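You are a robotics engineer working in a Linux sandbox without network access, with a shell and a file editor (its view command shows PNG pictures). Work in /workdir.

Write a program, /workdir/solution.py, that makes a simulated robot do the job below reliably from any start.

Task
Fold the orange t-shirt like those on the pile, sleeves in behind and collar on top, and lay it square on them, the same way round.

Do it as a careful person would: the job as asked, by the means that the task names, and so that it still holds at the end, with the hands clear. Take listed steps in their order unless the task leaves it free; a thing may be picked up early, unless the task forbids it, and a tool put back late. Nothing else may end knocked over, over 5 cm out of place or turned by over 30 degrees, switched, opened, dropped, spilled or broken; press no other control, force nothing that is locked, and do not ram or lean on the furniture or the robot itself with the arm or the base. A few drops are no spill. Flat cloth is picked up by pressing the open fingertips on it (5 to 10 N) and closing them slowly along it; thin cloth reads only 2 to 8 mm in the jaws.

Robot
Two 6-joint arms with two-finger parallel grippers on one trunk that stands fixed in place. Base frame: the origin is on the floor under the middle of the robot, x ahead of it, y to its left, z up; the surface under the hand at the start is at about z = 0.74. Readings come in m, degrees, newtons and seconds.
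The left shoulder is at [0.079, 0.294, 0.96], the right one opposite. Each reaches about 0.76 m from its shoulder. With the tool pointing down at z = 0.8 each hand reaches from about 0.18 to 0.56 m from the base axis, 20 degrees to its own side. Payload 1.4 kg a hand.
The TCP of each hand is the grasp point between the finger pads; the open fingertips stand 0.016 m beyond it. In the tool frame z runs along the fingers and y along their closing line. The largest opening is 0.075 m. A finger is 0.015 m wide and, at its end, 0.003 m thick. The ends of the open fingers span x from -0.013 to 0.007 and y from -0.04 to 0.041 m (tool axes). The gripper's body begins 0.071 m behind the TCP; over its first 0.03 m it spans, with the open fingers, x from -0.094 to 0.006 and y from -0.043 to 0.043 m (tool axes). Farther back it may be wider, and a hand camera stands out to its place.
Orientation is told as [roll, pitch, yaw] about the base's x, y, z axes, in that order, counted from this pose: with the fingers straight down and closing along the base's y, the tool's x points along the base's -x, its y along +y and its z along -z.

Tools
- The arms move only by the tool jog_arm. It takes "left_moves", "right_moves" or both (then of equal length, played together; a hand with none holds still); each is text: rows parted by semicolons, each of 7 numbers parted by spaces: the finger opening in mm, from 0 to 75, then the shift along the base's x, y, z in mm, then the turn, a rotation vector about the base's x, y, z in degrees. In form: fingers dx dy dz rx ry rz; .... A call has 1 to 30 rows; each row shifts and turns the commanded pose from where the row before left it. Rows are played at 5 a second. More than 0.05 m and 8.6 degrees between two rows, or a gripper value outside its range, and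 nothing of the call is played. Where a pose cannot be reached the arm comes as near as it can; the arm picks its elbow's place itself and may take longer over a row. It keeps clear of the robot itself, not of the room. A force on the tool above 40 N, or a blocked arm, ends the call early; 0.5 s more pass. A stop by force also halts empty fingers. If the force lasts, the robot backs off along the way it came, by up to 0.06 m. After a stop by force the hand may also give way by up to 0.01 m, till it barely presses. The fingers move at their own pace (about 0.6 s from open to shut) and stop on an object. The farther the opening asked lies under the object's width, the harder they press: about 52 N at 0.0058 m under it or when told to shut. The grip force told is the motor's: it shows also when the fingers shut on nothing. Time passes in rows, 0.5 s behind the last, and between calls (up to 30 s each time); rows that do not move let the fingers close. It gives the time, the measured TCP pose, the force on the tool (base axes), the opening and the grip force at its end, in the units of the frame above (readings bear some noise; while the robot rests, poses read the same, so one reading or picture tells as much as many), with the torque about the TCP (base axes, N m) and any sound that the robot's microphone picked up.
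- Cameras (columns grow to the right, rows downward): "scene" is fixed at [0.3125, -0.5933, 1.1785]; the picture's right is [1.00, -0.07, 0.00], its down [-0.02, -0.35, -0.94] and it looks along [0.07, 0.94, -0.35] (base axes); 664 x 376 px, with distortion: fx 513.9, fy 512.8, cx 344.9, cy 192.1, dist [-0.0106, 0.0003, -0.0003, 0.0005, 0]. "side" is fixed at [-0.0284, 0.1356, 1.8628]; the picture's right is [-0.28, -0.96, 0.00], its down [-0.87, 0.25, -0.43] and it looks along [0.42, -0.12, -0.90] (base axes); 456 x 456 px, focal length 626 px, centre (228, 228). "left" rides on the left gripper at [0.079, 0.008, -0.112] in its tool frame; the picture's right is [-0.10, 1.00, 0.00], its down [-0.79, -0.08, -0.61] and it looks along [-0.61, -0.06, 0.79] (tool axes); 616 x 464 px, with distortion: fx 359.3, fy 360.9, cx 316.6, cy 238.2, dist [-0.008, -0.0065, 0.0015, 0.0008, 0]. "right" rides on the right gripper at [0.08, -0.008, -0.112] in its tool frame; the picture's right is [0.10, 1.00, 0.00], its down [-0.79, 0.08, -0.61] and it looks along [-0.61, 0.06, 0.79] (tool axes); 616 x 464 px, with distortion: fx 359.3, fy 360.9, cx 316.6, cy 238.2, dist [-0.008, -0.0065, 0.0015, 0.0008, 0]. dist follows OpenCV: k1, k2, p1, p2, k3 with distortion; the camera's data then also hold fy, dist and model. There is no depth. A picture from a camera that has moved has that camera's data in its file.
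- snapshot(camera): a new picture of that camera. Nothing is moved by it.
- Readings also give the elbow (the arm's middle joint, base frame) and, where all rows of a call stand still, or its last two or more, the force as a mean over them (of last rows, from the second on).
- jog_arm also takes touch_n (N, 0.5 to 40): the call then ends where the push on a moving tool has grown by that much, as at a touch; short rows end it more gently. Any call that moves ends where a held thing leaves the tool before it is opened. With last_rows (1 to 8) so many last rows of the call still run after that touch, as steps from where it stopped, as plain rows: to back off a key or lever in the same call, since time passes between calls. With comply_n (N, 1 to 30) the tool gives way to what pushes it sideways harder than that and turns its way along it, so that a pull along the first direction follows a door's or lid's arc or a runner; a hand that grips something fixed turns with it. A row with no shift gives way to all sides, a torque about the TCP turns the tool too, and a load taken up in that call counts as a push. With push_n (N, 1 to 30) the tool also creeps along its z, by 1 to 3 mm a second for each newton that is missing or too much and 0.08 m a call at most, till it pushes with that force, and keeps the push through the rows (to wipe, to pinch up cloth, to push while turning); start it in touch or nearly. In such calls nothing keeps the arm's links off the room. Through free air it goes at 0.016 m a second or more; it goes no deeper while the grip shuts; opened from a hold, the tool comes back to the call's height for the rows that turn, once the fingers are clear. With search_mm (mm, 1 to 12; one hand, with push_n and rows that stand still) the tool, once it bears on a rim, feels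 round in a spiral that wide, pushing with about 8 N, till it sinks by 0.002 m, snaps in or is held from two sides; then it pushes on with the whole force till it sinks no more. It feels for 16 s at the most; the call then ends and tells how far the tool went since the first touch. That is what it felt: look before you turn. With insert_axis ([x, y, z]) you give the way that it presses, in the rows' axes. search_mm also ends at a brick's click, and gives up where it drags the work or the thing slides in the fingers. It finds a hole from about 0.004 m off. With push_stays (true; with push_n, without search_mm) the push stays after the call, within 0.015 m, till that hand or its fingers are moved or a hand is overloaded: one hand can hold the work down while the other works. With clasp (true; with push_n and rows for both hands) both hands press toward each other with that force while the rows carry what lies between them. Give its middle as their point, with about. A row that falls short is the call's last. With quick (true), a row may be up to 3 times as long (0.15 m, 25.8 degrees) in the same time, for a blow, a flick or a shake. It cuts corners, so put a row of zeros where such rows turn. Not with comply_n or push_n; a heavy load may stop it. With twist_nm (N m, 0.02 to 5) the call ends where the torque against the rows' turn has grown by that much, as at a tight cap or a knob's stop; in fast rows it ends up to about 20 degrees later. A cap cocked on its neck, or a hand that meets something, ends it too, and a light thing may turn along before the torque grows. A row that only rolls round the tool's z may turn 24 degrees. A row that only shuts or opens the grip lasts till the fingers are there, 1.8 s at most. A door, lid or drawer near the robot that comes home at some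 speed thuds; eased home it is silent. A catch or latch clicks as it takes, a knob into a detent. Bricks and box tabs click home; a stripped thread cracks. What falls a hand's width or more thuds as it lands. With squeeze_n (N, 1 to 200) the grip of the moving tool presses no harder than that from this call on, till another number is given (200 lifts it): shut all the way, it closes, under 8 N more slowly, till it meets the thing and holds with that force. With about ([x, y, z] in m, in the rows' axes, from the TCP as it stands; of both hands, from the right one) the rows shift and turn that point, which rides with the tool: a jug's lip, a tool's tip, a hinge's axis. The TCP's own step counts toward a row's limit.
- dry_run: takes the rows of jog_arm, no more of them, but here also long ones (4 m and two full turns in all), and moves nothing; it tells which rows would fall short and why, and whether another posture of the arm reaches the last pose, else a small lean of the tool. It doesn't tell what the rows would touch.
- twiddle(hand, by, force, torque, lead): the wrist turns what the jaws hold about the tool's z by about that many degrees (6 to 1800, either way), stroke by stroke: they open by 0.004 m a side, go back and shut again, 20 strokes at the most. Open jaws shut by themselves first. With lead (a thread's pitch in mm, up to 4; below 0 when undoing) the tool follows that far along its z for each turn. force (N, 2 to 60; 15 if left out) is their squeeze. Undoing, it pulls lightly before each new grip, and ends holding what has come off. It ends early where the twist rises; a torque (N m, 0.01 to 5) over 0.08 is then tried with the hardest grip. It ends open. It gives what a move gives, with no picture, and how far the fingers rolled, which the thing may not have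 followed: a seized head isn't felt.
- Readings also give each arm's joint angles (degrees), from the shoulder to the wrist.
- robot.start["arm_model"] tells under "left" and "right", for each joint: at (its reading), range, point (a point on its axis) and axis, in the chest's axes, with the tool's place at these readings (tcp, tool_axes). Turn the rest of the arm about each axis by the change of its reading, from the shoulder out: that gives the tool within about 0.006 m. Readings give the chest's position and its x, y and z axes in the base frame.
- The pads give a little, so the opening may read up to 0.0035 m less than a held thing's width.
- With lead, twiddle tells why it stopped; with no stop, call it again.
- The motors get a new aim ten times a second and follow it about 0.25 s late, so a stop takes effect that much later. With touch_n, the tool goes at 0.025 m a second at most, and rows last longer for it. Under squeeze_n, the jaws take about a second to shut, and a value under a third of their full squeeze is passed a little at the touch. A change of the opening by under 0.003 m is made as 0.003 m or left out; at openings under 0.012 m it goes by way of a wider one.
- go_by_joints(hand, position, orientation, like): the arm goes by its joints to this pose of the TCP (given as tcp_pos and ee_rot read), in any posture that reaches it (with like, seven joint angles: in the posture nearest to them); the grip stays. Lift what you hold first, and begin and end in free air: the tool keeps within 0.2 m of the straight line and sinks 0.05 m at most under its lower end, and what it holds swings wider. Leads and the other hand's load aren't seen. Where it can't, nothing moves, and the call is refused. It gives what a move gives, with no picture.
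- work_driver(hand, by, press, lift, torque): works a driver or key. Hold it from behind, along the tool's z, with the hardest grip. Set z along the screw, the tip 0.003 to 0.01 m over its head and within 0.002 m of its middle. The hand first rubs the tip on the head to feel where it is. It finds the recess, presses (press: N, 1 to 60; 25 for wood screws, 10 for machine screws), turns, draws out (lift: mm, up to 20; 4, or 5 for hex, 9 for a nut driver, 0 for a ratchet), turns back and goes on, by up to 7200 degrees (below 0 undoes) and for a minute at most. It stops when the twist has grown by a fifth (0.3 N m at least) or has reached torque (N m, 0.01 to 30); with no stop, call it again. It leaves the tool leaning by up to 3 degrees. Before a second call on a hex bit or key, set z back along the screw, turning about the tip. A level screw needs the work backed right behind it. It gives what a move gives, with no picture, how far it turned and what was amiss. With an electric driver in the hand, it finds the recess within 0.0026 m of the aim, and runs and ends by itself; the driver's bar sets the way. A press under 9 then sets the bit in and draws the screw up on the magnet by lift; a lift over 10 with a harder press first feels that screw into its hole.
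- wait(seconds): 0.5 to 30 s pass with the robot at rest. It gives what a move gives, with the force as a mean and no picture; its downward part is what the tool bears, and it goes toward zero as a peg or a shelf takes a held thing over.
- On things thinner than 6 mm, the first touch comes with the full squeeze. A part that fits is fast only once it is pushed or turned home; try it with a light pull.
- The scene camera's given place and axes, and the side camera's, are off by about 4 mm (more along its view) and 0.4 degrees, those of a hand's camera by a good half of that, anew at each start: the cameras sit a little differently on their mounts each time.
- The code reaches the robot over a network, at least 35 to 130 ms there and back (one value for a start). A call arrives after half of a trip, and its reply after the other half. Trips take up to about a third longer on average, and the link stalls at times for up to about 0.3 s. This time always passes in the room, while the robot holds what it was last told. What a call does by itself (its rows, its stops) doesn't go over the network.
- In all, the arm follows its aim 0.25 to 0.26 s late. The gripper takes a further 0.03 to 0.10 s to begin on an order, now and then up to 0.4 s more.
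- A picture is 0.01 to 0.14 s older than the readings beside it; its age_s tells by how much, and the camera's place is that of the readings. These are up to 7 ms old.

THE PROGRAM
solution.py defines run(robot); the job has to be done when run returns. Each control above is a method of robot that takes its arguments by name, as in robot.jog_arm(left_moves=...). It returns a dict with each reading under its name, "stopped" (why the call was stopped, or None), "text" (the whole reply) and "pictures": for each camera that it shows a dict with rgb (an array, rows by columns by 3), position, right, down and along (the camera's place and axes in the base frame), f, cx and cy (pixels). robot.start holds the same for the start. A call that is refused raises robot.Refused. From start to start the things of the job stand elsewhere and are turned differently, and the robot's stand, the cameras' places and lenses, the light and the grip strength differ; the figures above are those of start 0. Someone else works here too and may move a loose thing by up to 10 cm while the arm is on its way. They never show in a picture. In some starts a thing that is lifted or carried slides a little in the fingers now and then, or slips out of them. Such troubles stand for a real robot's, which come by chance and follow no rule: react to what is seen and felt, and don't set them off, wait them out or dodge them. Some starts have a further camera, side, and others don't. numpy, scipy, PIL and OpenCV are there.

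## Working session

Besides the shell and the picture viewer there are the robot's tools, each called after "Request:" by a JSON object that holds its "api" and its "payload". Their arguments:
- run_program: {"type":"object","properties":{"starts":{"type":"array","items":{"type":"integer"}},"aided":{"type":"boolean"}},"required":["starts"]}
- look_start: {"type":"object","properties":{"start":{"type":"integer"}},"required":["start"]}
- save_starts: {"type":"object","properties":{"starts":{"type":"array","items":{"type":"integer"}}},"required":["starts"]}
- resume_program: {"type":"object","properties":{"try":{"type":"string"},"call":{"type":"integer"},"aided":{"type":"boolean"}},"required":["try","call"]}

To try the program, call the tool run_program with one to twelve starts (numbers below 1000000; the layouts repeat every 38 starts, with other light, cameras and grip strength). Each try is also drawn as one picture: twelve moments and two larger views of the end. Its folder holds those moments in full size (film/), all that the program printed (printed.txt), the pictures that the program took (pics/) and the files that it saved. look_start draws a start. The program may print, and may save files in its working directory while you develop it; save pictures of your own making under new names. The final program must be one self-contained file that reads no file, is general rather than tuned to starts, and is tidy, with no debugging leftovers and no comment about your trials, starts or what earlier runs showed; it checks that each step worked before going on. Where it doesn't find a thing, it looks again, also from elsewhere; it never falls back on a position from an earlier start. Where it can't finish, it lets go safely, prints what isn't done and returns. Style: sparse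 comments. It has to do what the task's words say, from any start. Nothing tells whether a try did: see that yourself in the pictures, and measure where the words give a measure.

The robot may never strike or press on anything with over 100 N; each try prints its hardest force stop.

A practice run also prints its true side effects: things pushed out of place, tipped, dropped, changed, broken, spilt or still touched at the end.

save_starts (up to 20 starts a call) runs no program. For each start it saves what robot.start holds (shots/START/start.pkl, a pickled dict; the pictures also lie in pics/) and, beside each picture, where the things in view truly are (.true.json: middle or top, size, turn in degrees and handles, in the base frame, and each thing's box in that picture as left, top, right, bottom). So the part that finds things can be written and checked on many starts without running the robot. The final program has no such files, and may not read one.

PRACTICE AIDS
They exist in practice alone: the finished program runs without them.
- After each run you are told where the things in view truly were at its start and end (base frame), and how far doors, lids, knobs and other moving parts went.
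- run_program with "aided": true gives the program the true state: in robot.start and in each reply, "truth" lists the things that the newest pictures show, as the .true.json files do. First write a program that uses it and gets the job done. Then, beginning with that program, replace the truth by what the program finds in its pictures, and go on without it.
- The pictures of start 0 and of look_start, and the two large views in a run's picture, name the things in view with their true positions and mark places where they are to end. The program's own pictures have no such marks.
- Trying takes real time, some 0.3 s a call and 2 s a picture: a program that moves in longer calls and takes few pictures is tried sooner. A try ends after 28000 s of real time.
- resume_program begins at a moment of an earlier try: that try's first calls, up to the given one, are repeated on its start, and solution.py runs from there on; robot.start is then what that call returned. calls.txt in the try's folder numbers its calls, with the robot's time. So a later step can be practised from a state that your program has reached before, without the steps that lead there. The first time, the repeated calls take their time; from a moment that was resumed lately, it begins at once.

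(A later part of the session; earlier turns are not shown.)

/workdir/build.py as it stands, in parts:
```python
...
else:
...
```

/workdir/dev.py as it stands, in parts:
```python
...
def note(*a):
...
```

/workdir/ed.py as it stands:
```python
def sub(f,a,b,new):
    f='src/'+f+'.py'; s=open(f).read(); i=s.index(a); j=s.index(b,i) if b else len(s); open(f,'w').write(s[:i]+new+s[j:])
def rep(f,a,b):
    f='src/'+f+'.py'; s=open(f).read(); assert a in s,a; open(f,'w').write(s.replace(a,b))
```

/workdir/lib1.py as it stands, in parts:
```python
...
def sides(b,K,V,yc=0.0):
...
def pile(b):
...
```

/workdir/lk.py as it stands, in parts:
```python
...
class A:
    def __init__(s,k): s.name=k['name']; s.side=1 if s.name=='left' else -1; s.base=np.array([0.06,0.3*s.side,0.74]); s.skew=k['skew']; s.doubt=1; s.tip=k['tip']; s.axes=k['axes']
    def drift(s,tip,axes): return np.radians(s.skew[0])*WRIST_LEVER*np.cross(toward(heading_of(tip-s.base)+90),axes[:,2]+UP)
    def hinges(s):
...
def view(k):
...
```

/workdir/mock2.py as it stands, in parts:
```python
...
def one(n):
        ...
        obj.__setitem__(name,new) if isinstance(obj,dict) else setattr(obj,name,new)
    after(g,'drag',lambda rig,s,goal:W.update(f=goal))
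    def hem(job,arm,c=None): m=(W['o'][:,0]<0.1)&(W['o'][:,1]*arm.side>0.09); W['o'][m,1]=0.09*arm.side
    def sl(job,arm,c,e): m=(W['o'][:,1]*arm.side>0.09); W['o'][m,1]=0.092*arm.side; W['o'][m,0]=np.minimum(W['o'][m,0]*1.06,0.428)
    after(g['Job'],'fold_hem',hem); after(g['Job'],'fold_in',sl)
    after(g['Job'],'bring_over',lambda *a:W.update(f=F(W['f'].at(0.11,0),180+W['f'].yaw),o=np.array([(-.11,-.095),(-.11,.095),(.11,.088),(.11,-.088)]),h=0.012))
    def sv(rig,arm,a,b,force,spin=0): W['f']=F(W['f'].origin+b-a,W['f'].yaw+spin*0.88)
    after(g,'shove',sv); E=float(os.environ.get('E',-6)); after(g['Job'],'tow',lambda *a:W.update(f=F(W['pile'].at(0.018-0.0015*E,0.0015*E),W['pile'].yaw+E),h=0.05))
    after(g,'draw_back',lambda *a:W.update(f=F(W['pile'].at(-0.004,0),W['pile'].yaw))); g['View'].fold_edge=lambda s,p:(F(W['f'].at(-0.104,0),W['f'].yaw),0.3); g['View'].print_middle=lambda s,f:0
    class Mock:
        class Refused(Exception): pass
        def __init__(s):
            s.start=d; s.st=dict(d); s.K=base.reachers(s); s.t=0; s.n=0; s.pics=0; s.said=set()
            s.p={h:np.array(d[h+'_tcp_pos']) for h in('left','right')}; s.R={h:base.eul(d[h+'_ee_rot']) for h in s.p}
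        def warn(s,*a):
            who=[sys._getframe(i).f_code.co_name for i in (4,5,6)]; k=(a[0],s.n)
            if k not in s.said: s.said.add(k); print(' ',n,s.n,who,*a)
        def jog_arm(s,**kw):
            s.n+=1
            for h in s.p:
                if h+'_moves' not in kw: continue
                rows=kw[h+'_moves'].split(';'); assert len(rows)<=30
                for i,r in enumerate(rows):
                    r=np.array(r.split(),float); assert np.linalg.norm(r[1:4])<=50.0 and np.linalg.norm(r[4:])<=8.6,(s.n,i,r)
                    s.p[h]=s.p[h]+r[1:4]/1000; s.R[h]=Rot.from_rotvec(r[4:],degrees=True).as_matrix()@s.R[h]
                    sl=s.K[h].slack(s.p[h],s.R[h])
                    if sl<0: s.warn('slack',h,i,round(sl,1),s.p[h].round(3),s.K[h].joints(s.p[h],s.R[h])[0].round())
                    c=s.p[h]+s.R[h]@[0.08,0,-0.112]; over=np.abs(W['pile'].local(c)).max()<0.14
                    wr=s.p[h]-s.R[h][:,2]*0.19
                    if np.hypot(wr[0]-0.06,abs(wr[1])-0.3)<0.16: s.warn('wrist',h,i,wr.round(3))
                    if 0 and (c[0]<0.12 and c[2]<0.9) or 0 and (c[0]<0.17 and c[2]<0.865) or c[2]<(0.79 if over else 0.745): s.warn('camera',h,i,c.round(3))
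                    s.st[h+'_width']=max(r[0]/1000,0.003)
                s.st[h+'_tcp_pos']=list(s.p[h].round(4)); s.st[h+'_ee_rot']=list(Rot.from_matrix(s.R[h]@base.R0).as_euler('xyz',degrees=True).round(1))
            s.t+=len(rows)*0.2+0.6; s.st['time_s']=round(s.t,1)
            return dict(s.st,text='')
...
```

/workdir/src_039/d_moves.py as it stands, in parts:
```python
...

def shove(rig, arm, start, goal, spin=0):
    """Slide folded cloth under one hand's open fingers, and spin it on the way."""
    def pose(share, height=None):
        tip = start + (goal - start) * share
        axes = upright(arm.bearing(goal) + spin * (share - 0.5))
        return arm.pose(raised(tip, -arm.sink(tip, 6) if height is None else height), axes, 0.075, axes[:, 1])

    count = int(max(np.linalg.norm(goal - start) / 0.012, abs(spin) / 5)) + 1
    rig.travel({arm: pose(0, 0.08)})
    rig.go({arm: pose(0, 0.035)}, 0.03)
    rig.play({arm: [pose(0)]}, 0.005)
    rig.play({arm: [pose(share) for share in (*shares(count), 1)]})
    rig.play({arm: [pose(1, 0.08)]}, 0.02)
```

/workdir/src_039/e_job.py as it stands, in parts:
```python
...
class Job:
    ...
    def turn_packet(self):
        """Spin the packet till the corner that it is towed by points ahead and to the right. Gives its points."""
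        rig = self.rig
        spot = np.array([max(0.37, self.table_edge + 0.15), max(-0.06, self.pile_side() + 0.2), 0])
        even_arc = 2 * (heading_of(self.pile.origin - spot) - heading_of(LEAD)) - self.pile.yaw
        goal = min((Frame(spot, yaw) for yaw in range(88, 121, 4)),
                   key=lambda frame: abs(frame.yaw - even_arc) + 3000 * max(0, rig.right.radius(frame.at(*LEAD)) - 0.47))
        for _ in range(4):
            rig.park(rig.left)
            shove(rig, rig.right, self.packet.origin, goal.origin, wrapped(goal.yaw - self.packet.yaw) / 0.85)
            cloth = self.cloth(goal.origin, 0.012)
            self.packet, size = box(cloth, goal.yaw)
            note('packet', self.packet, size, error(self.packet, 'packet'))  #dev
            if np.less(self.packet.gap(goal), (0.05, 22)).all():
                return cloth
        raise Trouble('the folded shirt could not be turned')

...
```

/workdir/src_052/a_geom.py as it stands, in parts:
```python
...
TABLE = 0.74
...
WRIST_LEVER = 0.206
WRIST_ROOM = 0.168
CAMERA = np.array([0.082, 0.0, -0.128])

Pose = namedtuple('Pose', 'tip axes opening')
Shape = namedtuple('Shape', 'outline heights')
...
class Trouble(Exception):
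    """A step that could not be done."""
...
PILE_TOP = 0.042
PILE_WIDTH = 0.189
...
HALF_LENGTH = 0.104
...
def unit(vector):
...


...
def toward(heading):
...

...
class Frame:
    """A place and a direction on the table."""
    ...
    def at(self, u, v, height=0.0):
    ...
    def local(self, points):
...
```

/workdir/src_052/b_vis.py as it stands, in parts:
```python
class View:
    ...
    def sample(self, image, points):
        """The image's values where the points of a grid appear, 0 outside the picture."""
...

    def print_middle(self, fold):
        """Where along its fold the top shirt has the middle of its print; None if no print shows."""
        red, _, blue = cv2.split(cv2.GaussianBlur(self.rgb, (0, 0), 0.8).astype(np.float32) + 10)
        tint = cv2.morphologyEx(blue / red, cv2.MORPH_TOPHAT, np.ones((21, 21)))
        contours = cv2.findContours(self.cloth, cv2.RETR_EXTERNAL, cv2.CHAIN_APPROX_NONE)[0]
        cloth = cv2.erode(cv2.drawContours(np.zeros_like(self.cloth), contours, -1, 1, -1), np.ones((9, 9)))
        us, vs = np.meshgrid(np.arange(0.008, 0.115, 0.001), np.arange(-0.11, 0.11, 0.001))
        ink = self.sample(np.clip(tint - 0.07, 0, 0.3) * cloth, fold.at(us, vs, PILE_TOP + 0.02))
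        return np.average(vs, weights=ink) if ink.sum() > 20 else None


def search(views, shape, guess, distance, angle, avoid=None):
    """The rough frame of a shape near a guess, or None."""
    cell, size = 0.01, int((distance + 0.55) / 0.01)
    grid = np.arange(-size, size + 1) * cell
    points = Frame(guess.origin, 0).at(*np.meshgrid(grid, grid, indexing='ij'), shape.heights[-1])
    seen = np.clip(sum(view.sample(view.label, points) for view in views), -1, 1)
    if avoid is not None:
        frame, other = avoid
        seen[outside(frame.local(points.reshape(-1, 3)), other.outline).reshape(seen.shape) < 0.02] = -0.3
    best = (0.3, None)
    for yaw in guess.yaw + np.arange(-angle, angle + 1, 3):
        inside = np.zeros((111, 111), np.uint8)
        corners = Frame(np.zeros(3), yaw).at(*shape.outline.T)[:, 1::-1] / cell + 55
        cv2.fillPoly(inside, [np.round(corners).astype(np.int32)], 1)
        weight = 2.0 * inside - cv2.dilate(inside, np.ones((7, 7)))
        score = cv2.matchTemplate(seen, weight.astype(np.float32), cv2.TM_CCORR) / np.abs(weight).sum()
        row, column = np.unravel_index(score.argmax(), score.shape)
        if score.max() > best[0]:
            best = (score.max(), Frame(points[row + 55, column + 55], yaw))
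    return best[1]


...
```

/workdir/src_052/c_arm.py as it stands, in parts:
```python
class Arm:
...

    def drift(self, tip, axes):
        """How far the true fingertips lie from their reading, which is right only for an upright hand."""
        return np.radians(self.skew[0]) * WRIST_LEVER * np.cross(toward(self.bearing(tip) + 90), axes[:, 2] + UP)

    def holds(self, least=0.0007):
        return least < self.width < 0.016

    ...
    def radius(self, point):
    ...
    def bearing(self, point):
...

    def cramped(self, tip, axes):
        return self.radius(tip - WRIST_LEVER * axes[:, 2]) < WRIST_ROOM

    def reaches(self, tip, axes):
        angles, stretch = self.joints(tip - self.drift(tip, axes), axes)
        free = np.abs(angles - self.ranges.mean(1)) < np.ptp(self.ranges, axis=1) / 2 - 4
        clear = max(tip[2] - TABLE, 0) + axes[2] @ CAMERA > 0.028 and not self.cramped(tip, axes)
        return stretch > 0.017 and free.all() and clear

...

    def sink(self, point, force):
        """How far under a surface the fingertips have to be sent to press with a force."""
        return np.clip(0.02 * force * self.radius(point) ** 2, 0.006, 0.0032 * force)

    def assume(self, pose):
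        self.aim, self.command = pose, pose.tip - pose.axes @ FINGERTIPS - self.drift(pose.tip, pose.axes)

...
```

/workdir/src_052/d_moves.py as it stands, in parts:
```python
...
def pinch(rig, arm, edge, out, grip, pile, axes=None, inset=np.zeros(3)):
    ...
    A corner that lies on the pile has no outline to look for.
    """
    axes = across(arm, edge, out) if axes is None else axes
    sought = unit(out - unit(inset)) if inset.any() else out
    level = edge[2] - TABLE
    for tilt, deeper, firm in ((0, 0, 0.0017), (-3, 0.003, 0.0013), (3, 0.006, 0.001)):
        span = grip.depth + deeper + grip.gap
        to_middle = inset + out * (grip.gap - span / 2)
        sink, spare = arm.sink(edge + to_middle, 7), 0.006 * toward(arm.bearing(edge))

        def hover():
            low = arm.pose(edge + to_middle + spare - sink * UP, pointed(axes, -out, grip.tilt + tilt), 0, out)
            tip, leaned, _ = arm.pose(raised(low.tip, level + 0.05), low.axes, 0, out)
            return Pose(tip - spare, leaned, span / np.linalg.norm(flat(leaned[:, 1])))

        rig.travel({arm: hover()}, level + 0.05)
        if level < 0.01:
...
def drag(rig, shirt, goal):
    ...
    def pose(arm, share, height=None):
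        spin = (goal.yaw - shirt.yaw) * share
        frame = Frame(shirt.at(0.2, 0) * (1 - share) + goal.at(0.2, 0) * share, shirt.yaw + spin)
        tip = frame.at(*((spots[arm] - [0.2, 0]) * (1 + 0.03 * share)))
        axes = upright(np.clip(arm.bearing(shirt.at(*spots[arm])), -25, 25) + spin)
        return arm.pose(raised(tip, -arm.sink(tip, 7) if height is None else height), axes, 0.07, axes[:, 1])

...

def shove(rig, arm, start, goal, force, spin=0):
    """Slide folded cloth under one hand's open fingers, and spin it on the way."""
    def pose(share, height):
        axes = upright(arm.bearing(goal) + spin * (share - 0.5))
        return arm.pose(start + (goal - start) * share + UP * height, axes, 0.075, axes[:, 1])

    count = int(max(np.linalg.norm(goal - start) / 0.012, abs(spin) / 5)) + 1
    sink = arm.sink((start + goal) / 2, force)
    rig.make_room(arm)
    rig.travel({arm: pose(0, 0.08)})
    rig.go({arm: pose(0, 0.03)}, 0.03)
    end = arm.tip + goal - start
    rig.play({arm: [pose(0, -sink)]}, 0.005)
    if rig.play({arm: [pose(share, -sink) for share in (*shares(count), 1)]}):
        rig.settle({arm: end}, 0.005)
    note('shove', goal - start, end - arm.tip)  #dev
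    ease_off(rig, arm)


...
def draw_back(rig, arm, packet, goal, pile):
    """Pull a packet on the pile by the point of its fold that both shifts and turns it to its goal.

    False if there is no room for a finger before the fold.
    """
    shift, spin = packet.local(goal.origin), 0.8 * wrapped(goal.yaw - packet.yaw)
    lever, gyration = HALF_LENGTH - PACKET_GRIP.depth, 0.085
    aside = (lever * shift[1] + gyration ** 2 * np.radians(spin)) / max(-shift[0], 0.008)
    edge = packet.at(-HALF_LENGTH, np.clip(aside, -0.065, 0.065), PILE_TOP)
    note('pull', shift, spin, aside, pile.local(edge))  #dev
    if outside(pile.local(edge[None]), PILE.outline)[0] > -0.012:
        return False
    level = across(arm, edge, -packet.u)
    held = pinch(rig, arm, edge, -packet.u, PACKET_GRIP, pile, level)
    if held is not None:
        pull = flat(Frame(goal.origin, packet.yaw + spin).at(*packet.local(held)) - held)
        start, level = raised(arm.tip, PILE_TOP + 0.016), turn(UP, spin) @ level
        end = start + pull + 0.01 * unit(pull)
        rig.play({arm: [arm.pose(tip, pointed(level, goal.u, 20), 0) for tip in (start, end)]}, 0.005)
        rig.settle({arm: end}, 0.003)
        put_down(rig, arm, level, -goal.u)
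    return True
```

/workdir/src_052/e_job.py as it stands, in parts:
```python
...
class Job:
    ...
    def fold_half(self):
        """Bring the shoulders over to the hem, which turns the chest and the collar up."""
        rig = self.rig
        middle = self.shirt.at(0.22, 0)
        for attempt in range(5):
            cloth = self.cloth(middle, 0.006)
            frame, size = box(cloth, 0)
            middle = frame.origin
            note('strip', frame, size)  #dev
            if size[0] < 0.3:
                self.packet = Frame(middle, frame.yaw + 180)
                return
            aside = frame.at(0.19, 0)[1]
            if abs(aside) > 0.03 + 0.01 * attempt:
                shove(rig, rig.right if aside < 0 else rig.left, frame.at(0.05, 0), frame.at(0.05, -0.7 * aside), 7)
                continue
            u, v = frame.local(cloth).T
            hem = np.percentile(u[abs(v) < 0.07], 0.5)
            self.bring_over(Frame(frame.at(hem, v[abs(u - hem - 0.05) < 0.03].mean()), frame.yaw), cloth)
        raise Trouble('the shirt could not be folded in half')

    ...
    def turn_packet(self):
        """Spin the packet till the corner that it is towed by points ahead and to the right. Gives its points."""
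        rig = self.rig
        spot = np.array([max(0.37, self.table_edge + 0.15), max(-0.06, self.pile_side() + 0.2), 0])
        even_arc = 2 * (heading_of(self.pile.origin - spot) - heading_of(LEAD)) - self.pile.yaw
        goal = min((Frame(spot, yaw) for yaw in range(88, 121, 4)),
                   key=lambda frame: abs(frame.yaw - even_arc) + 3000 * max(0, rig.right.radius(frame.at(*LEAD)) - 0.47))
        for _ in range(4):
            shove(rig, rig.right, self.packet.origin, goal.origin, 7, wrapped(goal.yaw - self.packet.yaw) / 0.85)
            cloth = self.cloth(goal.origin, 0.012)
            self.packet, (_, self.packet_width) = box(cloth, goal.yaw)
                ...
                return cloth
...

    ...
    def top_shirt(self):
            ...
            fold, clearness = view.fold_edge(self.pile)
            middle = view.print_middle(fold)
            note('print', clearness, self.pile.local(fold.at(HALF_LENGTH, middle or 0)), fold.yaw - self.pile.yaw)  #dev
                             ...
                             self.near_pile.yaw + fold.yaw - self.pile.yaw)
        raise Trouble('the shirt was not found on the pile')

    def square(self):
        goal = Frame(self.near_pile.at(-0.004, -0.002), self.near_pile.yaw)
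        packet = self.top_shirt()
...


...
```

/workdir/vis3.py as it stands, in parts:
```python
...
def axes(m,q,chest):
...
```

```bash
cd /workdir; cat > e1.py <<'E'
from ed import *
rep('a_geom','WRIST_ROOM = 0.168\n','')
rep('a_geom','CAMERA = np.array([0.082, 0.0, -0.128])\n','CAMERA = np.array([0.082, 0.0, -0.128])\nCAMERA_ROOM = 0.15\n')
sub('c_arm','    def drift(','    def holds(','''    def drift(self, tip, axes):
        """How far the true fingertips lie from their reading, which is right only for an upright hand straight ahead."""
        lever = np.cross(toward(self.bearing(tip) + 90), axes[:, 2]) + toward(0)
        return np.radians(self.skew[0]) * WRIST_LEVER * lever

''')
sub('c_arm','    def cramped(','    def reaches(','''    def cramped(self, tip, axes):
        return self.radius(tip - self.drift(tip, axes) + axes @ CAMERA) < CAMERA_ROOM

''')
sub('b_vis','    def print_middle(','def search(','''    def sides(self, fold):
        """How far the cloth on the pile reaches to the left and to the right of a frame on its fold."""
        us, vs = np.meshgrid(np.arange(0.03, 0.1, 0.004), np.arange(0, 0.2, 0.001))
        return [np.median((vs * (self.sample(self.label, fold.at(us, side * vs, PILE_TOP + 0.008)) > 0.5)).max(0))
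                for side in (1, -1)]


''')
sub('e_job','            middle = view.print_middle(fold)','        raise Trouble(\'the shirt was not found on the pile','''            left, right = view.sides(fold)
            middle = self.pile.local(fold.at(HALF_LENGTH, (left - right) / 2))
            note('print', clearness, middle, fold.yaw - self.pile.yaw, left + right)  #dev
            if clearness > 0.05 and abs(left + right - PILE_WIDTH) < 0.06:
                return Frame(self.near_pile.at(*middle), self.near_pile.yaw + fold.yaw - self.pile.yaw)
''')
rep('e_job','self.near_pile.at(-0.004, -0.002)','self.near_pile.at(-0.004, 0)')
rep('d_moves','end = start + pull + 0.01 * unit(pull)','end = start + pull - 0.01 * goal.u')
rep('d_moves','def shove(rig, arm, start, goal, force, spin=0):','def shove(rig, arm, start, goal, spin=0):')
rep('d_moves','arm.sink((start + goal) / 2, force)','arm.sink((start + goal) / 2)')
rep('d_moves','arm.sink(edge + to_middle, 7)','arm.sink(edge + to_middle)')
rep('d_moves','-arm.sink(tip, 7)','-arm.sink(tip)')
sub('c_arm','    def sink(','    def assume(','''    def sink(self, point):
        """How far under a surface the fingertips have to be sent to press with about 7 N."""
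        return np.clip(0.14 * self.radius(point) ** 2, 0.006, 0.0224)

''')
rep('e_job','-0.7 * aside), 7)','-0.7 * aside))')
rep('e_job','goal.origin, 7, wrapped','goal.origin, wrapped')
E
python3 e1.py; sed -i "s/def sv(rig,arm,a,b,force,spin=0)/def sv(rig,arm,a,b,spin=0)/; s/g\['View'\].print_middle=lambda s,f:0/g['View'].sides=lambda s,f:(0.1,0.1)/; /wr=s.p\[h\]/d; s/if np.hypot(wr\[0\]-0.06,abs(wr\[1\])-0.3)<0.16: s.warn('wrist',h,i,wr.round(3))/if np.hypot(c[0]-0.06,abs(c[1])-0.3)<0.145: s.warn('cam',h,i,c.round(3))/" mock2.py
sed -i 's/np.cross(toward(heading_of(tip-s.base)+90),axes\[:,2\]+UP)/(np.cross(toward(heading_of(tip-s.base)+90),axes[:,2])+toward(0))/' lk.py
python3 build.py; nproc; for n in 27 35 21 37 0 13; do python3 mock2.py $n & done; wait
```

```text
2
  27 10 ['travel', 'drag', 'new'] cam right 4 [ 0.196 -0.346  1.042]
  27 134 ['travel', 'overlook', 'top_shirt'] cam right 2 [ 0.165 -0.398  1.035]
27 sim 226 calls 142 pics 51 cpu 42 [] {'CRAMPED': 12, 'SHORT': 0}
  35 134 ['travel', 'overlook', 'top_shirt'] cam right 2 [ 0.194 -0.353  1.034]
35 sim 223 calls 142 pics 51 cpu 43 [] {'CRAMPED': 10, 'SHORT': 0}
21 sim 227 calls 142 pics 51 cpu 44 [] {'CRAMPED': 4, 'SHORT': 0}
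0 sim 228 calls 142 pics 51 cpu 46 [] {'CRAMPED': 0, 'SHORT': 0}
13 sim 242 calls 151 pics 53 cpu 46 [] {'CRAMPED': 0, 'SHORT': 0}
37 sim 245 calls 151 pics 53 cpu 46 [] {'CRAMPED': 0, 'SHORT': 12}
```

```bash
cd /workdir; for d in $(ls -dt tmp/m[0-9]* | head -6); do echo $d; awk '/CRAMPED/{c=c" "$3$4" "$5" "$6} /^[0-9]/{if(c!=""){print $1,$3,$4,$6,$7,$8,$(NF-10),$(NF-9),$(NF-8),substr(c,1,100); c=""}}' $d/mocklog.txt; done
```

```text
tmp/m12894
tmp/m12896
tmp/m12895
tmp/m12893
133 put_down draw_back [0.220 -0.419 0.888] 0] [ 0  right[0.227 -0.420 0.802] right[0.215 -0.418 0.804] right[0.200 -0.416 0.818]
134 travel overlook [0.239 -0.456 0.950] 0] [ 0  right[0.229 -0.438 0.919]
tmp/m12892
132 draw_back new [0.256 -0.392 0.798] 0] [ 12  right[0.256 -0.392 0.798]
133 put_down draw_back [0.229 -0.406 0.888] 0] [ -4  right[0.256 -0.392 0.798] right[0.252 -0.393 0.800] right[0.245 -0.397 0.801] right[0.236 -0.402 0.
140 travel inspect [0.264 -0.301 0.910] 0] [ -2  right[0.264 -0.301 0.910]
tmp/m12891
10 travel drag [0.295 -0.088 0.800] [ 0 0  right[0.261 -0.289 0.890]
132 draw_back new [0.205 -0.457 0.798] [ 12 10  right[0.205 -0.457 0.798]
133 put_down draw_back [0.175 -0.459 0.888] [ -4 6  right[0.205 -0.457 0.798] right[0.201 -0.457 0.800] right[0.193 -0.458 0.801] right[0.183 -0.459 0.
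134 travel overlook [0.202 -0.492 0.950] 0] [0 0  right[0.189 -0.475 0.919]
140 travel inspect [0.249 -0.378 0.910] [ -1 1  right[0.249 -0.378 0.910]
```

```bash
cd /workdir; cat > e1.py <<'E'
from ed import *
rep('a_geom','CAMERA_ROOM = 0.15','CAMERA_ROOM = 0.194')
sub('c_arm','    def cramped(','    def reaches(','''    def cramped(self, tip, axes):
        """Whether the hand's camera would meet the arm's base, which is taken for a cone."""
        camera = tip - self.drift(tip, axes) + axes @ CAMERA
        return self.radius(camera) + 0.3 * (camera[2] - TABLE) < CAMERA_ROOM

''')
E
python3 e1.py; rm -rf tmp/m[0-9]*; python3 build.py; for n in 27 35 21 37; do python3 mock2.py $n & done; wait;  for d in $(ls -dt tmp/m[0-9]* | head -6); do echo $d; awk '/CRAMPED/{c=c" "$3$4" "$5" "$6} /^[0-9]/{if(c!=""){print $1,$3,$4,$6,$7,$8,$(NF-10),$(NF-9),$(NF-8),substr(c,1,100); c=""}}' $d/mocklog.txt; done; python3 build.py resume=052_start4207:4
```

```text
  21 133 ['put_down', 'draw_back', 'new'] cam right 3 [ 0.197 -0.332  0.923]
  21 134 ['travel', 'overlook', 'top_shirt'] cam right 5 [ 0.188 -0.362  1.042]
21 sim 227 calls 142 pics 51 cpu 22 [] {'CRAMPED': 0, 'SHORT': 0}
  27 10 ['travel', 'drag', 'new'] cam right 3 [ 0.166 -0.384  1.042]
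  27 132 ['draw_back', 'new', 'square'] cam right 10 [ 0.176 -0.385  0.928]
  27 133 ['put_down', 'draw_back', 'new'] cam right 0 [ 0.169 -0.388  0.93 ]
  27 134 ['travel', 'overlook', 'top_shirt'] cam right 0 [ 0.171 -0.375  1.016]
  27 142 ['travel', 'park', 'run'] cam right 2 [ 0.203 -0.315  1.041]
27 sim 227 calls 142 pics 51 cpu 23 [] {'CRAMPED': 8, 'SHORT': 0}
  35 132 ['draw_back', 'new', 'square'] cam right 10 [ 0.198 -0.338  0.926]
  35 133 ['put_down', 'draw_back', 'new'] cam right 0 [ 0.192 -0.344  0.928]
  35 134 ['travel', 'overlook', 'top_shirt'] cam right 0 [ 0.192 -0.332  1.016]
  35 142 ['travel', 'park', 'run'] cam right 1 [ 0.198 -0.265  1.04 ]
35 sim 224 calls 142 pics 51 cpu 23 [] {'CRAMPED': 8, 'SHORT': 0}
37 sim 245 calls 151 pics 53 cpu 26 [] {'CRAMPED': 0, 'SHORT': 12}
tmp/m12960
tmp/m12958
132 draw_back new [0.256 -0.392 0.798] 0] [ 16  right[0.256 -0.392 0.798]
133 put_down draw_back [0.229 -0.406 0.888] 0] [ 0  right[0.256 -0.392 0.798] right[0.252 -0.393 0.800] right[0.245 -0.397 0.801] right[0.236 -0.402 0.
tmp/m12957
132 draw_back new [0.205 -0.456 0.798] [ 15 6  right[0.205 -0.456 0.798]
133 put_down draw_back [0.175 -0.458 0.888] [ 0 0  right[0.205 -0.456 0.798] right[0.201 -0.456 0.800] right[0.193 -0.457 0.801] right[0.183 -0.457 0.
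tmp/m12959
052_start4207 149 234.5
```

```bash
cd /workdir; python3 build.py
```

```text
(no output)
```

Request:
{"api": "run_program", "payload": {"starts": [4587,4595,4581,4597,4569,4573,4575,4567,4560,4590,4562,4565], "aided": true}}

```text
start 4587: the program ran to its end; ended at 262 s after 167 calls; force stops 0; side effects: none; picture: runs/055_start4587/film.png
truly, at the start (base frame, m): orange t-shirt middle [0.435, -0.018, 0.742], its own corners (two of the hem, then the upper outer ends) [[0.243, -0.228, 0.742], [0.174, 0.097, 0.742], [0.495, 0.253, 0.743], [0.599, -0.241, 0.743]], the middle of its top edge [0.633, 0.024, 0.742], 100% lying open; folded orange t-shirt middle [0.297, -0.485, 0.771], turned -86.0 degrees; folded orange t-shirt middle [0.309, -0.479, 0.75], turned -89.0 degrees
truly, at the end (base frame, m): orange t-shirt middle [0.3, -0.491, 0.794], its own corners (two of the hem, then the upper outer ends) [[0.387, -0.46, 0.791], [0.386, -0.488, 0.79], [0.296, -0.465, 0.79], [0.329, -0.53, 0.795]], the middle of its top edge [0.41, -0.483, 0.782], 27% lying open; folded orange t-shirt middle [0.297, -0.485, 0.771], turned -86.0 degrees; folded orange t-shirt middle [0.31, -0.479, 0.75], turned -89.0 degrees

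start 4595: the program ran to its end; ended at 281 s after 180 calls; force stops 0; side effects: none; picture: runs/055_start4595/film.png
truly, at the start (base frame, m): orange t-shirt middle [0.441, 0.022, 0.742], its own corners (two of the hem, then the upper outer ends) [[0.221, -0.16, 0.742], [0.199, 0.173, 0.742], [0.539, 0.281, 0.743], [0.572, -0.223, 0.743]], the middle of its top edge [0.643, 0.035, 0.742], 100% lying open; folded orange t-shirt middle [0.351, -0.38, 0.771], turned -62.0 degrees; folded orange t-shirt middle [0.357, -0.375, 0.75], turned -64.0 degrees
truly, at the end (base frame, m): orange t-shirt middle [0.352, -0.384, 0.793], its own corners (two of the hem, then the upper outer ends) [[0.44, -0.338, 0.79], [0.452, -0.367, 0.789], [0.363, -0.414, 0.791], [0.385, -0.395, 0.797]], the middle of its top edge [0.445, -0.329, 0.792], 28% lying open

start 4581: the program ran to its end; ended at 252 s after 161 calls; force stops 0; side effects: none; picture: runs/055_start4581/film.png
truly, at the start (base frame, m): orange t-shirt middle [0.475, -0.065, 0.742], its own corners (two of the hem, then the upper outer ends) [[0.252, -0.242, 0.742], [0.236, 0.091, 0.742], [0.578, 0.193, 0.743], [0.602, -0.311, 0.743]], the middle of its top edge [0.678, -0.055, 0.742], 100% lying open; folded orange t-shirt middle [0.333, -0.47, 0.771], turned -98.0 degrees; folded orange t-shirt middle [0.343, -0.474, 0.75], turned -100.0 degrees
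truly, at the end (base frame, m): orange t-shirt middle [0.324, -0.476, 0.793], its own corners (two of the hem, then the upper outer ends) [[0.428, -0.469, 0.791], [0.414, -0.5, 0.791], [0.375, -0.428, 0.792], [0.337, -0.534, 0.795]], the middle of its top edge [0.424, -0.508, 0.789], 26% lying open; folded orange t-shirt middle [0.335, -0.471, 0.771], turned -97.0 degrees; folded orange t-shirt middle [0.344, -0.474, 0.75], turned -100.0 degrees

start 4597: the program ran to its end; ended at 290 s after 184 calls; force stops 0; side effects: none; picture: runs/055_start4597/film.png
truly, at the start (base frame, m): orange t-shirt middle [0.55, 0.126, 0.742], its own corners (two of the hem, then the upper outer ends) [[0.345, -0.072, 0.742], [0.297, 0.257, 0.742], [0.627, 0.392, 0.743], [0.7, -0.107, 0.743]], the middle of its top edge [0.751, 0.155, 0.742], 100% lying open; folded orange t-shirt middle [0.452, -0.298, 0.771], turned -99.0 degrees; folded orange t-shirt middle [0.462, -0.302, 0.75], turned -101.0 degrees
truly, at the end (base frame, m): orange t-shirt middle [0.448, -0.295, 0.794], its own corners (two of the hem, then the upper outer ends) [[0.538, -0.282, 0.797], [0.537, -0.331, 0.79], [0.463, -0.281, 0.787], [0.459, -0.323, 0.799]], the middle of its top edge [0.558, -0.29, 0.793], 28% lying open; folded orange t-shirt middle [0.455, -0.299, 0.771], turned -99.0 degrees; folded orange t-shirt middle [0.464, -0.302, 0.75], turned -101.0 degrees

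start 4569: the program ran to its end; ended at 361 s after 236 calls; force stops 0; side effects: crew pile was pushed out of place; picture: runs/055_start4569/film.png
truly, at the start (base frame, m): orange t-shirt middle [0.513, -0.02, 0.742], its own corners (two of the hem, then the upper outer ends) [[0.257, -0.146, 0.742], [0.312, 0.183, 0.742], [0.668, 0.21, 0.743], [0.584, -0.288, 0.743]], the middle of its top edge [0.713, -0.054, 0.742], 100% lying open; folded orange t-shirt middle [0.421, -0.48, 0.771], turned -71.0 degrees; folded orange t-shirt middle [0.429, -0.47, 0.75], turned -74.0 degrees
truly, at the end (base frame, m): orange t-shirt middle [0.573, -0.524, 0.791], its own corners (two of the hem, then the upper outer ends) [[0.568, -0.403, 0.791], [0.617, -0.411, 0.793], [0.59, -0.561, 0.799], [0.618, -0.524, 0.811]], the middle of its top edge [0.614, -0.456, 0.793], 27% lying open; folded orange t-shirt middle [0.455, -0.468, 0.75], turned -78.0 degrees; folded orange t-shirt middle [0.522, -0.486, 0.771], turned -88.0 degrees
Stopped, because the shirt does not lie square on the pile. Not done: squaring it with the pile

start 4573: the program ran to its end; ended at 276 s after 179 calls; force stops 0; side effects: none; picture: runs/055_start4573/film.png
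truly, at the start (base frame, m): orange t-shirt middle [0.474, 0.11, 0.742], its own corners (two of the hem, then the upper outer ends) [[0.248, -0.063, 0.742], [0.237, 0.269, 0.742], [0.581, 0.366, 0.743], [0.597, -0.138, 0.743]], the middle of its top edge [0.677, 0.117, 0.742], 100% lying open; folded orange t-shirt middle [0.47, -0.344, 0.771], turned -79.0 degrees; folded orange t-shirt middle [0.481, -0.332, 0.75], turned -82.0 degrees
truly, at the end (base frame, m): orange t-shirt middle [0.47, -0.342, 0.794], its own corners (two of the hem, then the upper outer ends) [[0.575, -0.307, 0.798], [0.574, -0.335, 0.791], [0.467, -0.276, 0.796], [0.501, -0.381, 0.796]], the middle of its top edge [0.564, -0.327, 0.791], 26% lying open; folded orange t-shirt middle [0.473, -0.344, 0.771], turned -80.0 degrees; folded orange t-shirt middle [0.483, -0.332, 0.75], turned -82.0 degrees

start 4575: the program ran to its end; ended at 277 s after 181 calls; force stops 0; side effects: none; picture: runs/055_start4575/film.png
truly, at the start (base frame, m): orange t-shirt middle [0.436, 0.065, 0.742], its own corners (two of the hem, then the upper outer ends) [[0.224, -0.126, 0.742], [0.188, 0.206, 0.742], [0.523, 0.328, 0.743], [0.577, -0.174, 0.743]], the middle of its top edge [0.638, 0.086, 0.742], 100% lying open; folded orange t-shirt middle [0.377, -0.415, 0.771], turned -111.0 degrees; folded orange t-shirt middle [0.387, -0.412, 0.75], turned -114.0 degrees
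truly, at the end (base frame, m): orange t-shirt middle [0.379, -0.412, 0.793], its own corners (two of the hem, then the upper outer ends) [[0.486, -0.425, 0.791], [0.458, -0.464, 0.79], [0.393, -0.365, 0.79], [0.394, -0.47, 0.795]], the middle of its top edge [0.486, -0.431, 0.793], 28% lying open; folded orange t-shirt middle [0.379, -0.417, 0.771], turned -111.0 degrees; folded orange t-shirt middle [0.387, -0.413, 0.75], turned -114.0 degrees

start 4567: the program ran to its end; ended at 264 s after 164 calls; force stops 0; side effects: none; picture: runs/055_start4567/film.png
truly, at the start (base frame, m): orange t-shirt middle [0.523, -0.089, 0.742], its own corners (two of the hem, then the upper outer ends) [[0.347, -0.314, 0.742], [0.254, 0.006, 0.742], [0.563, 0.185, 0.743], [0.703, -0.3, 0.743]], the middle of its top edge [0.718, -0.033, 0.742], 100% lying open; folded orange t-shirt middle [0.501, -0.569, 0.771], turned -75.0 degrees; folded orange t-shirt middle [0.511, -0.557, 0.75], turned -77.0 degrees
truly, at the end (base frame, m): orange t-shirt middle [0.499, -0.57, 0.793], its own corners (two of the hem, then the upper outer ends) [[0.591, -0.528, 0.791], [0.599, -0.56, 0.791], [0.507, -0.513, 0.79], [0.548, -0.598, 0.796]], the middle of its top edge [0.602, -0.541, 0.794], 27% lying open; folded orange t-shirt middle [0.502, -0.57, 0.771], turned -75.0 degrees; folded orange t-shirt middle [0.511, -0.557, 0.75], turned -77.0 degrees

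start 4560: the program ran to its end; ended at 255 s after 162 calls; force stops 0; side effects: none; picture: runs/055_start4560/film.png
truly, at the start (base frame, m): orange t-shirt middle [0.538, 0.072, 0.742], its own corners (two of the hem, then the upper outer ends) [[0.327, -0.12, 0.742], [0.289, 0.211, 0.742], [0.624, 0.335, 0.743], [0.68, -0.166, 0.743]], the middle of its top edge [0.74, 0.094, 0.742], 100% lying open; folded orange t-shirt middle [0.42, -0.393, 0.771], turned -118.0 degrees; folded orange t-shirt middle [0.428, -0.39, 0.75], turned -120.0 degrees
truly, at the end (base frame, m): orange t-shirt middle [0.424, -0.401, 0.792], its own corners (two of the hem, then the upper outer ends) [[0.53, -0.443, 0.79], [0.487, -0.483, 0.791], [0.441, -0.399, 0.789], [0.435, -0.403, 0.798]], the middle of its top edge [0.53, -0.422, 0.797], 31% lying open; folded orange t-shirt middle [0.421, -0.394, 0.771], turned -118.0 degrees; folded orange t-shirt middle [0.429, -0.391, 0.75], turned -121.0 degrees

start 4590: the program ran to its end; ended at 261 s after 165 calls; force stops 0; side effects: none; picture: runs/055_start4590/film.png
truly, at the start (base frame, m): orange t-shirt middle [0.49, 0.019, 0.742], its own corners (two of the hem, then the upper outer ends) [[0.287, -0.181, 0.742], [0.236, 0.148, 0.742], [0.565, 0.286, 0.743], [0.642, -0.213, 0.743]], the middle of its top edge [0.69, 0.05, 0.742], 100% lying open; folded orange t-shirt middle [0.462, -0.417, 0.771], turned -66.0 degrees; folded orange t-shirt middle [0.47, -0.41, 0.75], turned -69.0 degrees
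truly, at the end (base frame, m): orange t-shirt middle [0.459, -0.423, 0.794], its own corners (two of the hem, then the upper outer ends) [[0.532, -0.371, 0.79], [0.544, -0.407, 0.793], [0.475, -0.397, 0.786], [0.498, -0.447, 0.796]], the middle of its top edge [0.565, -0.376, 0.784], 28% lying open; folded orange t-shirt middle [0.463, -0.417, 0.771], turned -66.0 degrees; folded orange t-shirt middle [0.47, -0.41, 0.75], turned -69.0 degrees

start 4562: the program ran to its end; ended at 265 s after 166 calls; force stops 0; side effects: none; picture: runs/055_start4562/film.png
truly, at the start (base frame, m): orange t-shirt middle [0.523, -0.023, 0.742], its own corners (two of the hem, then the upper outer ends) [[0.297, -0.196, 0.742], [0.287, 0.137, 0.742], [0.63, 0.233, 0.743], [0.645, -0.272, 0.743]], the middle of its top edge [0.726, -0.017, 0.742], 100% lying open; folded orange t-shirt middle [0.468, -0.493, 0.771], turned -95.0 degrees; folded orange t-shirt middle [0.478, -0.494, 0.75], turned -98.0 degrees
truly, at the end (base frame, m): orange t-shirt middle [0.466, -0.494, 0.793], its own corners (two of the hem, then the upper outer ends) [[0.562, -0.489, 0.79], [0.556, -0.523, 0.79], [0.499, -0.48, 0.788], [0.488, -0.533, 0.795]], the middle of its top edge [0.574, -0.511, 0.788], 27% lying open; folded orange t-shirt middle [0.469, -0.493, 0.771], turned -95.0 degrees; folded orange t-shirt middle [0.479, -0.494, 0.75], turned -97.0 degrees

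start 4565: the program ran to its end; ended at 248 s after 160 calls; force stops 0; side effects: none; picture: runs/055_start4565/film.png
truly, at the start (base frame, m): orange t-shirt middle [0.481, -0.034, 0.742], its own corners (two of the hem, then the upper outer ends) [[0.234, -0.175, 0.742], [0.268, 0.156, 0.742], [0.621, 0.206, 0.743], [0.569, -0.296, 0.743]], the middle of its top edge [0.683, -0.054, 0.742], 100% lying open; folded orange t-shirt middle [0.47, -0.453, 0.771], turned -89.0 degrees; folded orange t-shirt middle [0.48, -0.449, 0.75], turned -92.0 degrees
truly, at the end (base frame, m): orange t-shirt middle [0.472, -0.46, 0.793], its own corners (two of the hem, then the upper outer ends) [[0.578, -0.43, 0.794], [0.574, -0.473, 0.791], [0.484, -0.433, 0.786], [0.473, -0.467, 0.792]], the middle of its top edge [0.573, -0.453, 0.788], 29% lying open; folded orange t-shirt middle [0.472, -0.453, 0.771], turned -90.0 degrees; folded orange t-shirt middle [0.481, -0.45, 0.75], turned -92.0 degrees
```

```bash
cd /workdir; awk '/STAGE 3/{p=1} p' runs/055_start4569/log.txt | cut -c1-175 | head -90; python3 x2.py 055
```

```text
# STAGE 3 call 112 {'centre': [0.354, 0.005, 0.754], 'corners': [[0.233, 0.086, 0.753], [0.246, -0.081, 0.749], [0.463, -0.071, 0.756], [0.433, 0.105, 0.743]], 'top_z': 0.776,
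113 160.9 travel park l [0.320 0.360 0.930] err [ 0  0 -2] [ -1   1 -31] F [4 0 1] w 0.0
114 163.0 travel shove r [0.350 -0.008 0.820] err [-4 -3  6] [ 1  0 98] F [-2 -3  1] w 0.0751
115 164.2 go shove r [0.350 -0.008 0.770] err [0 2 8] [ 0  0 98] F [1 0 1] w 0.0751
116 167.0 shove turn_packet r [0.350 -0.008 0.718] err [ 2  4 31] [-1  0 98] F [-2  0 12] w 0.0751
117 172.6 shove turn_packet r [0.370 -0.060 0.718] err [31 26 38] [  7  -4 -21] F [ 3  4 14] w 0.0745
118 173.7 settle shove r [0.350 -0.080 0.718] err [48 40 40] [ 11  -6 -22] F [ 3  5 13] w 0.0745
119 174.7 settle shove r [0.334 -0.095 0.718] err [56 43 41] [ 12  -7 -23] F [ 4  5 12] w 0.0745
120 175.6 settle shove r [0.322 -0.098 0.718] err [62 43 41] [ 13  -7 -23] F [ 5  3 12] w 0.0745
121 176.4 settle shove r [0.315 -0.100 0.718] err [65 41 41] [ 13  -8 -23] F [ 6  4 13] w 0.0745
# shove [0.020 -0.052 0.000] [-0.010 0.000 0.019]
122 178.8 ease_off shove r [0.380 -0.058 0.818] err [ -3  -3 -12] [  0   1 -22] F [ 0  0 -2] w 0.0751
123 182.6 travel survey r [0.320 -0.280 0.930] err [ 4  5 -1] [ 0  0 81] F [4 2 1] w 0.0
123 182.6 travel survey l [0.420 0.160 0.930] err [0 1 3] [  0  -1 -81] F [-5  3 -2] w 0.0
# packet <0.367 -0.032 48.0> 0.198 0.216 err [  9.   12.4 -59.7]
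126 185.3 travel park l [0.320 0.360 0.930] err [ 1  0 -1] [ -1   1 -31] F [4 0 2] w 0.0
127 188.3 travel shove r [0.367 -0.032 0.820] err [-5 -8  6] [ 0  1 15] F [-3 -4  0] w 0.0751
128 189.5 go shove r [0.367 -0.032 0.770] err [ 0 -3 10] [ 1  0 15] F [0 1 2] w 0.0751
129 192.2 shove turn_packet r [0.367 -0.032 0.718] err [ 5  2 32] [ 1 -1 14] F [-2  0 11] w 0.0748
130 195.0 shove turn_packet r [0.370 -0.060 0.718] err [ 9 18 29] [ 1 -4 59] F [ 2  4 14] w 0.0751
131 196.0 settle shove r [0.361 -0.080 0.718] err [19 37 30] [ 0 -8 60] F [ 1  6 12] w 0.0751
132 196.9 settle shove r [0.354 -0.096 0.718] err [26 46 30] [ -1 -10  60] F [ 1  6 12] w 0.0751
133 197.7 settle shove r [0.348 -0.103 0.718] err [30 46 31] [ -1 -11  60] F [ 2  6 12] w 0.0751
134 198.5 settle shove r [0.344 -0.106 0.718] err [34 49 31] [ -2 -12  61] F [ 3  6 12] w 0.0751
# shove [0.003 -0.028 0.000] [-0.008 -0.005 0.031]
135 200.4 ease_off shove r [0.378 -0.058 0.808] err [ -1  -5 -13] [ 1  0 61] F [ 0 -1 -2] w 0.0751
136 203.0 travel survey r [0.320 -0.280 0.930] err [ 5  1 -1] [ 0  0 81] F [3 2 1] w 0.0
136 203.0 travel survey l [0.420 0.160 0.930] err [ 0 -1  2] [  0  -1 -81] F [-5  2 -1] w 0.0
# packet <0.369 -0.064 84.0> 0.201 0.209 err [ 12.   15.9 -65.5]
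139 205.8 travel park l [0.320 0.360 0.930] err [1 1 0] [ -1   1 -31] F [5 1 2] w 0.0
140 208.3 travel overlook r [0.359 -0.508 0.950] err [-3 -1  1] [-1  0 20] F [-6  3 -2] w 0.0748
# pile <0.426 -0.491 19.1> 0.971 err [  0.9 -11.5   0.1]
142 210.3 travel overlook r [0.380 -0.543 0.840] err [-2  2 11] [ 0  0 19] F [0 1 1] w 0.0748
# close <0.423 -0.490 19.8> 0.984 err [ -1.9 -10.4   0.8]
144 213.4 travel pinch r [0.454 -0.162 0.790] err [-1 -4  5] [14 -1 39] F [-8 -3  0] w 0.0377
# corner right [0.460 -0.170 0.740] [0.454 -0.161 0.740]
146 214.5 go pinch r [0.448 -0.153 0.774] err [ 5 -5 11] [14 -1 39] F [ 0 -1  2] w 0.0377
147 215.2 settle pinch r [0.443 -0.149 0.774] err [ 4 -7  5] [14  0 39] F [2 0 2] w 0.0377
148 216.0 settle pinch r [0.444 -0.147 0.774] err [ 3 -7  5] [14  0 39] F [-2 -1  1] w 0.0377
149 219.0 go pinch r [0.446 -0.149 0.722] err [ 5 -3 22] [14 -1 39] F [ 0 -1  6] w 0.0377
151 221.6 pinch take r [0.435 -0.135 0.718] err [ 8 -7 29] [15  0 38] F [ 4 -2 13] w 0.0048
152 222.9 pinch take r [0.437 -0.139 0.740] err [ 5 -3  7] [15  0 38] F [6 0 5] w 0.0017
# goal <0.447 -0.494 16.5>
153 229.6 tow stack r [0.550 -0.349 0.880] err [ -3  -1 -13] [ 13 -16  18] F [-1  1 -3] w 0.0017
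154 234.7 tow stack r [0.390 -0.599 0.798] err [2 6 6] [ 20   1 -28] F [-5  7  0] w 0.0017
155 235.5 settle tow r [0.388 -0.605 0.798] err [4 5 5] [ 20   0 -28] F [-6  9  1] w 0.0017
157 237.9 put_down tow r [0.374 -0.632 0.888] err [  4  -3 -13] [  1  -2 -28] F [-1  0  0] w 0.0255
# STAGE 4 call 157 {'centre': [0.474, -0.501, 0.793], 'corners': [[0.38, -0.382, 0.792], [0.389, -0.595, 0.801], [0.561, -0.575, 0.779], [0.542, -0.371, 0.75]], 'top_z': 0.828
158 240.1 travel overlook r [0.336 -0.522 0.950] err [ 2  0 -7] [ 1  0 18] F [ 3 -2  0] w 0.0751
# print 0.244 [0.047 -0.029] -16.000 0.204
# pull [-0.057 0.014] 12.800 0.047 [-0.040 0.045]
160 244.0 travel pinch r [0.380 -0.461 0.832] err [-4  2 -8] [ 13   1 -84] F [ 4 -3 -1] w 0.0371
161 245.0 go pinch r [0.380 -0.461 0.816] err [ 2 -1  5] [ 15  -1 -85] F [1 0 2] w 0.0371
162 245.7 settle pinch r [0.378 -0.460 0.816] err [ 2 -2  3] [ 15  -1 -85] F [2 0 1] w 0.0371
163 248.5 go pinch r [0.376 -0.460 0.769] err [ 6 -3 16] [ 16   0 -86] F [-2  0 11] w 0.0371
165 251.1 pinch draw_back r [0.394 -0.459 0.764] err [-13  -3  13] [ 14   1 -86] F [-11   0  12] w 0.0
# MISS
166 252.3 pinch draw_back r [0.376 -0.460 0.802] err [11  0 -6] [ 16   0 -86] F [ 4 -1  0] w 0.0371
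167 253.7 travel pinch r [0.381 -0.461 0.832] err [-1  0 -2] [ 13   0 -86] F [-4  2  0] w 0.0401
168 254.6 go pinch r [0.381 -0.461 0.815] err [ 2 -3  8] [ 13   0 -86] F [-1 -1  2] w 0.0401
169 255.4 settle pinch r [0.379 -0.458 0.815] err [ 2 -4  6] [ 13   0 -86] F [ 2 -2  1] w 0.0401
170 258.1 go pinch r [0.377 -0.458 0.768] err [ 4 -3 16] [ 13   0 -86] F [-2  0  9] w 0.0401
172 261.0 pinch draw_back r [0.397 -0.457 0.764] err [-11  -2  13] [ 12   1 -86] F [-10   1  11] w 0.0
# MISS
173 262.4 pinch draw_back r [0.377 -0.458 0.802] err [11  0 -5] [ 14   1 -86] F [ 3 -2  0] w 0.0401
174 263.7 travel pinch r [0.383 -0.461 0.832] err [-2  3 -7] [ 16   1 -86] F [ 4 -2  0] w 0.0428
175 264.7 go pinch r [0.383 -0.461 0.818] err [ 3 -1  6] [ 18   0 -86] F [1 0 2] w 0.0428
176 265.4 settle pinch r [0.380 -0.460 0.818] err [ 4 -1  4] [ 18   0 -86] F [2 0 2] w 0.0428
177 268.2 go pinch r [0.377 -0.461 0.771] err [ 4 -1 17] [ 19   0 -86] F [-3  0 10] w 0.0428
179 271.2 pinch draw_back r [0.398 -0.459 0.764] err [-5  0 14] [ 19   1 -86] F [-10   2  12] w 0.0
# MISS
180 272.5 pinch draw_back r [0.377 -0.461 0.802] err [11  0 -1] [ 19   0 -86] F [ 3 -2 -1] w 0.0439
181 276.7 travel overlook r [0.336 -0.522 0.950] err [ -1   4 -14] [ 2  1 18] F [ 0  1 -2] w 0.0751
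# print 0.276 [0.024 -0.021] -12.000 0.177
# pull [-0.032 0.015] 9.600 0.073 [-0.064 0.064]
183 280.6 travel pinch r [0.351 -0.451 0.832] err [-2  2 -5] [ 14   1 -80] F [ 4 -3 -1] w 0.0371
184 281.5 go pinch r [0.351 -0.451 0.816] err [ 3 -2  7] [ 15  -1 -81] F [0 0 1] w 0.0371
185 282.3 settle pinch r [0.348 -0.449 0.816] err [ 2 -2  4] [ 15  -1 -81] F [1 0 2] w 0.0371
186 284.9 go pinch r [0.346 -0.449 0.772] err [ 4 -2  6] [ 15  -1 -81] F [-1  0  3] w 0.0371
188 287.5 pinch draw_back r [0.364 -0.446 0.767] err [-5  1  1] [ 15   0 -82] F [-3  2  2] w 0.0
# MISS
189 288.9 pinch draw_back r [0.346 -0.449 0.802] err [ 9 -1 -6] [ 16   0 -82] F [0 0 0] w 0.0371
190 290.2 travel pinch r [0.352 -0.450 0.832] err [-2  2 -2] [ 13   0 -82] F [-3  2 -1] w 0.0401
191 291.2 go pinch r [0.352 -0.450 0.815] err [ 3 -2  7] [ 13   0 -82] F [ 0 -1  2] w 0.0401
192 291.9 settle pinch r [0.349 -0.448 0.815] err [ 3 -2  4] [ 13   0 -82] F [ 0 -2  2] w 0.0401
193 294.5 go pinch r [0.348 -0.449 0.771] err [ 4 -2  7] [ 13   0 -82] F [ 1 -1  2] w 0.0401
195 297.4 pinch draw_back r [0.367 -0.446 0.767] err [-6  4  1] [ 12   1 -82] F [-5  2  2] w 0.0
# MISS
196 298.6 pinch draw_back r [0.348 -0.449 0.802] err [ 6  1 -2] [ 13   0 -83] F [ 1  0 -2] w 0.0401
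197 300.0 travel pinch r [0.353 -0.450 0.832] err [-1  3 -5] [ 17   1 -82] F [ 5 -1 -1] w 0.0428
055:4560  q 0.96 0.90 sk [-4. -3.  1.  1.  2.  2.] R [90. 89. 86. 83. 85.] L [91. 94. 93. 90. 86.] dv -11 strip 177 pk 208
055:4562  q 0.99 0.89 sk [ 4. -1.  2. -2.  0. -0.] R [84. 85. 84. 81. 88.] L [90. 91. 94. 91. 96.] dv -12 strip 169 pk 189
055:4565  q 0.97 0.89 sk [-7. -2.  1.  2. -2.  2.] R [92. 98. 98. 90. 90.] L [85. 89. 88. 87. 87.] dv -13 strip 177 pk 191
055:4567  q 0.89 0.86 sk [-1.  1. -2.  0.  0. -0.] R [84. 86. 84. 83. 86.] L [89. 87. 86. 83. 87.] dv -14 strip 162 pk 182
055:4569  q 0.97 0.90 sk [-9.  1. -3.  3.  1. -3.] R [93. 97. 96. 90. 93.] L [87. 88. 93. 91. 96.] dv -14 strip 173 pk 209
055:4573  q 0.83 0.85 sk [-4. -0. -4.  2. -1.  1.] R [77. 65. 57. 65. 75.] L [84. 89. 92. 93. 94.] dv -12 strip 147 pk 175
055:4575  q 0.86 0.87 sk [ 2. -3. -2.  2.  0.  1.] R [86. 87. 78. 82. 90.] L [63. 76. 82. 85. 92.] dv  -3 strip 155 pk 188
055:4581  q 0.86 0.83 sk [ 1.  1.  1. -5.  1.  0.] R [91. 88. 82. 84. 95.] L [84. 89. 88. 85. 86.] dv -18 strip 157 pk 174
055:4587  q 0.81 0.68 sk [-4. -2.  2. -3.  2. -1.] R [88. 94. 88. 90. 96.] L [88. 89. 88. 87. 86.] dv -13 strip 166 pk 180
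055:4590  q 0.99 0.94 sk [-6. -2.  0. -3. -0. -1.] R [88. 91. 92. 88. 89.] L [89. 93. 90. 90. 93.] dv  -3 strip 175 pk 192
055:4595  q 0.97 0.89 sk [-1. -2.  1.  3. -1.  2.] R [86. 87. 84. 81. 78.] L [84. 88. 90. 93. 96.] dv -14 strip 168 pk 191
055:4597  q 0.96 0.89 sk [-1. -1. -1.  5.  2.  2.] R [89. 94. 94. 91. 86.] L [88. 86. 84. 85. 84.] dv  -6 strip 173 pk 192
[ 87.  88.  85.  84.  88.  85.  88.  89.  88.  90. 167. 189.]
[ 4.  8. 10.  7.  6.  7.  4.  4.  3.  4.  9. 11.]
```

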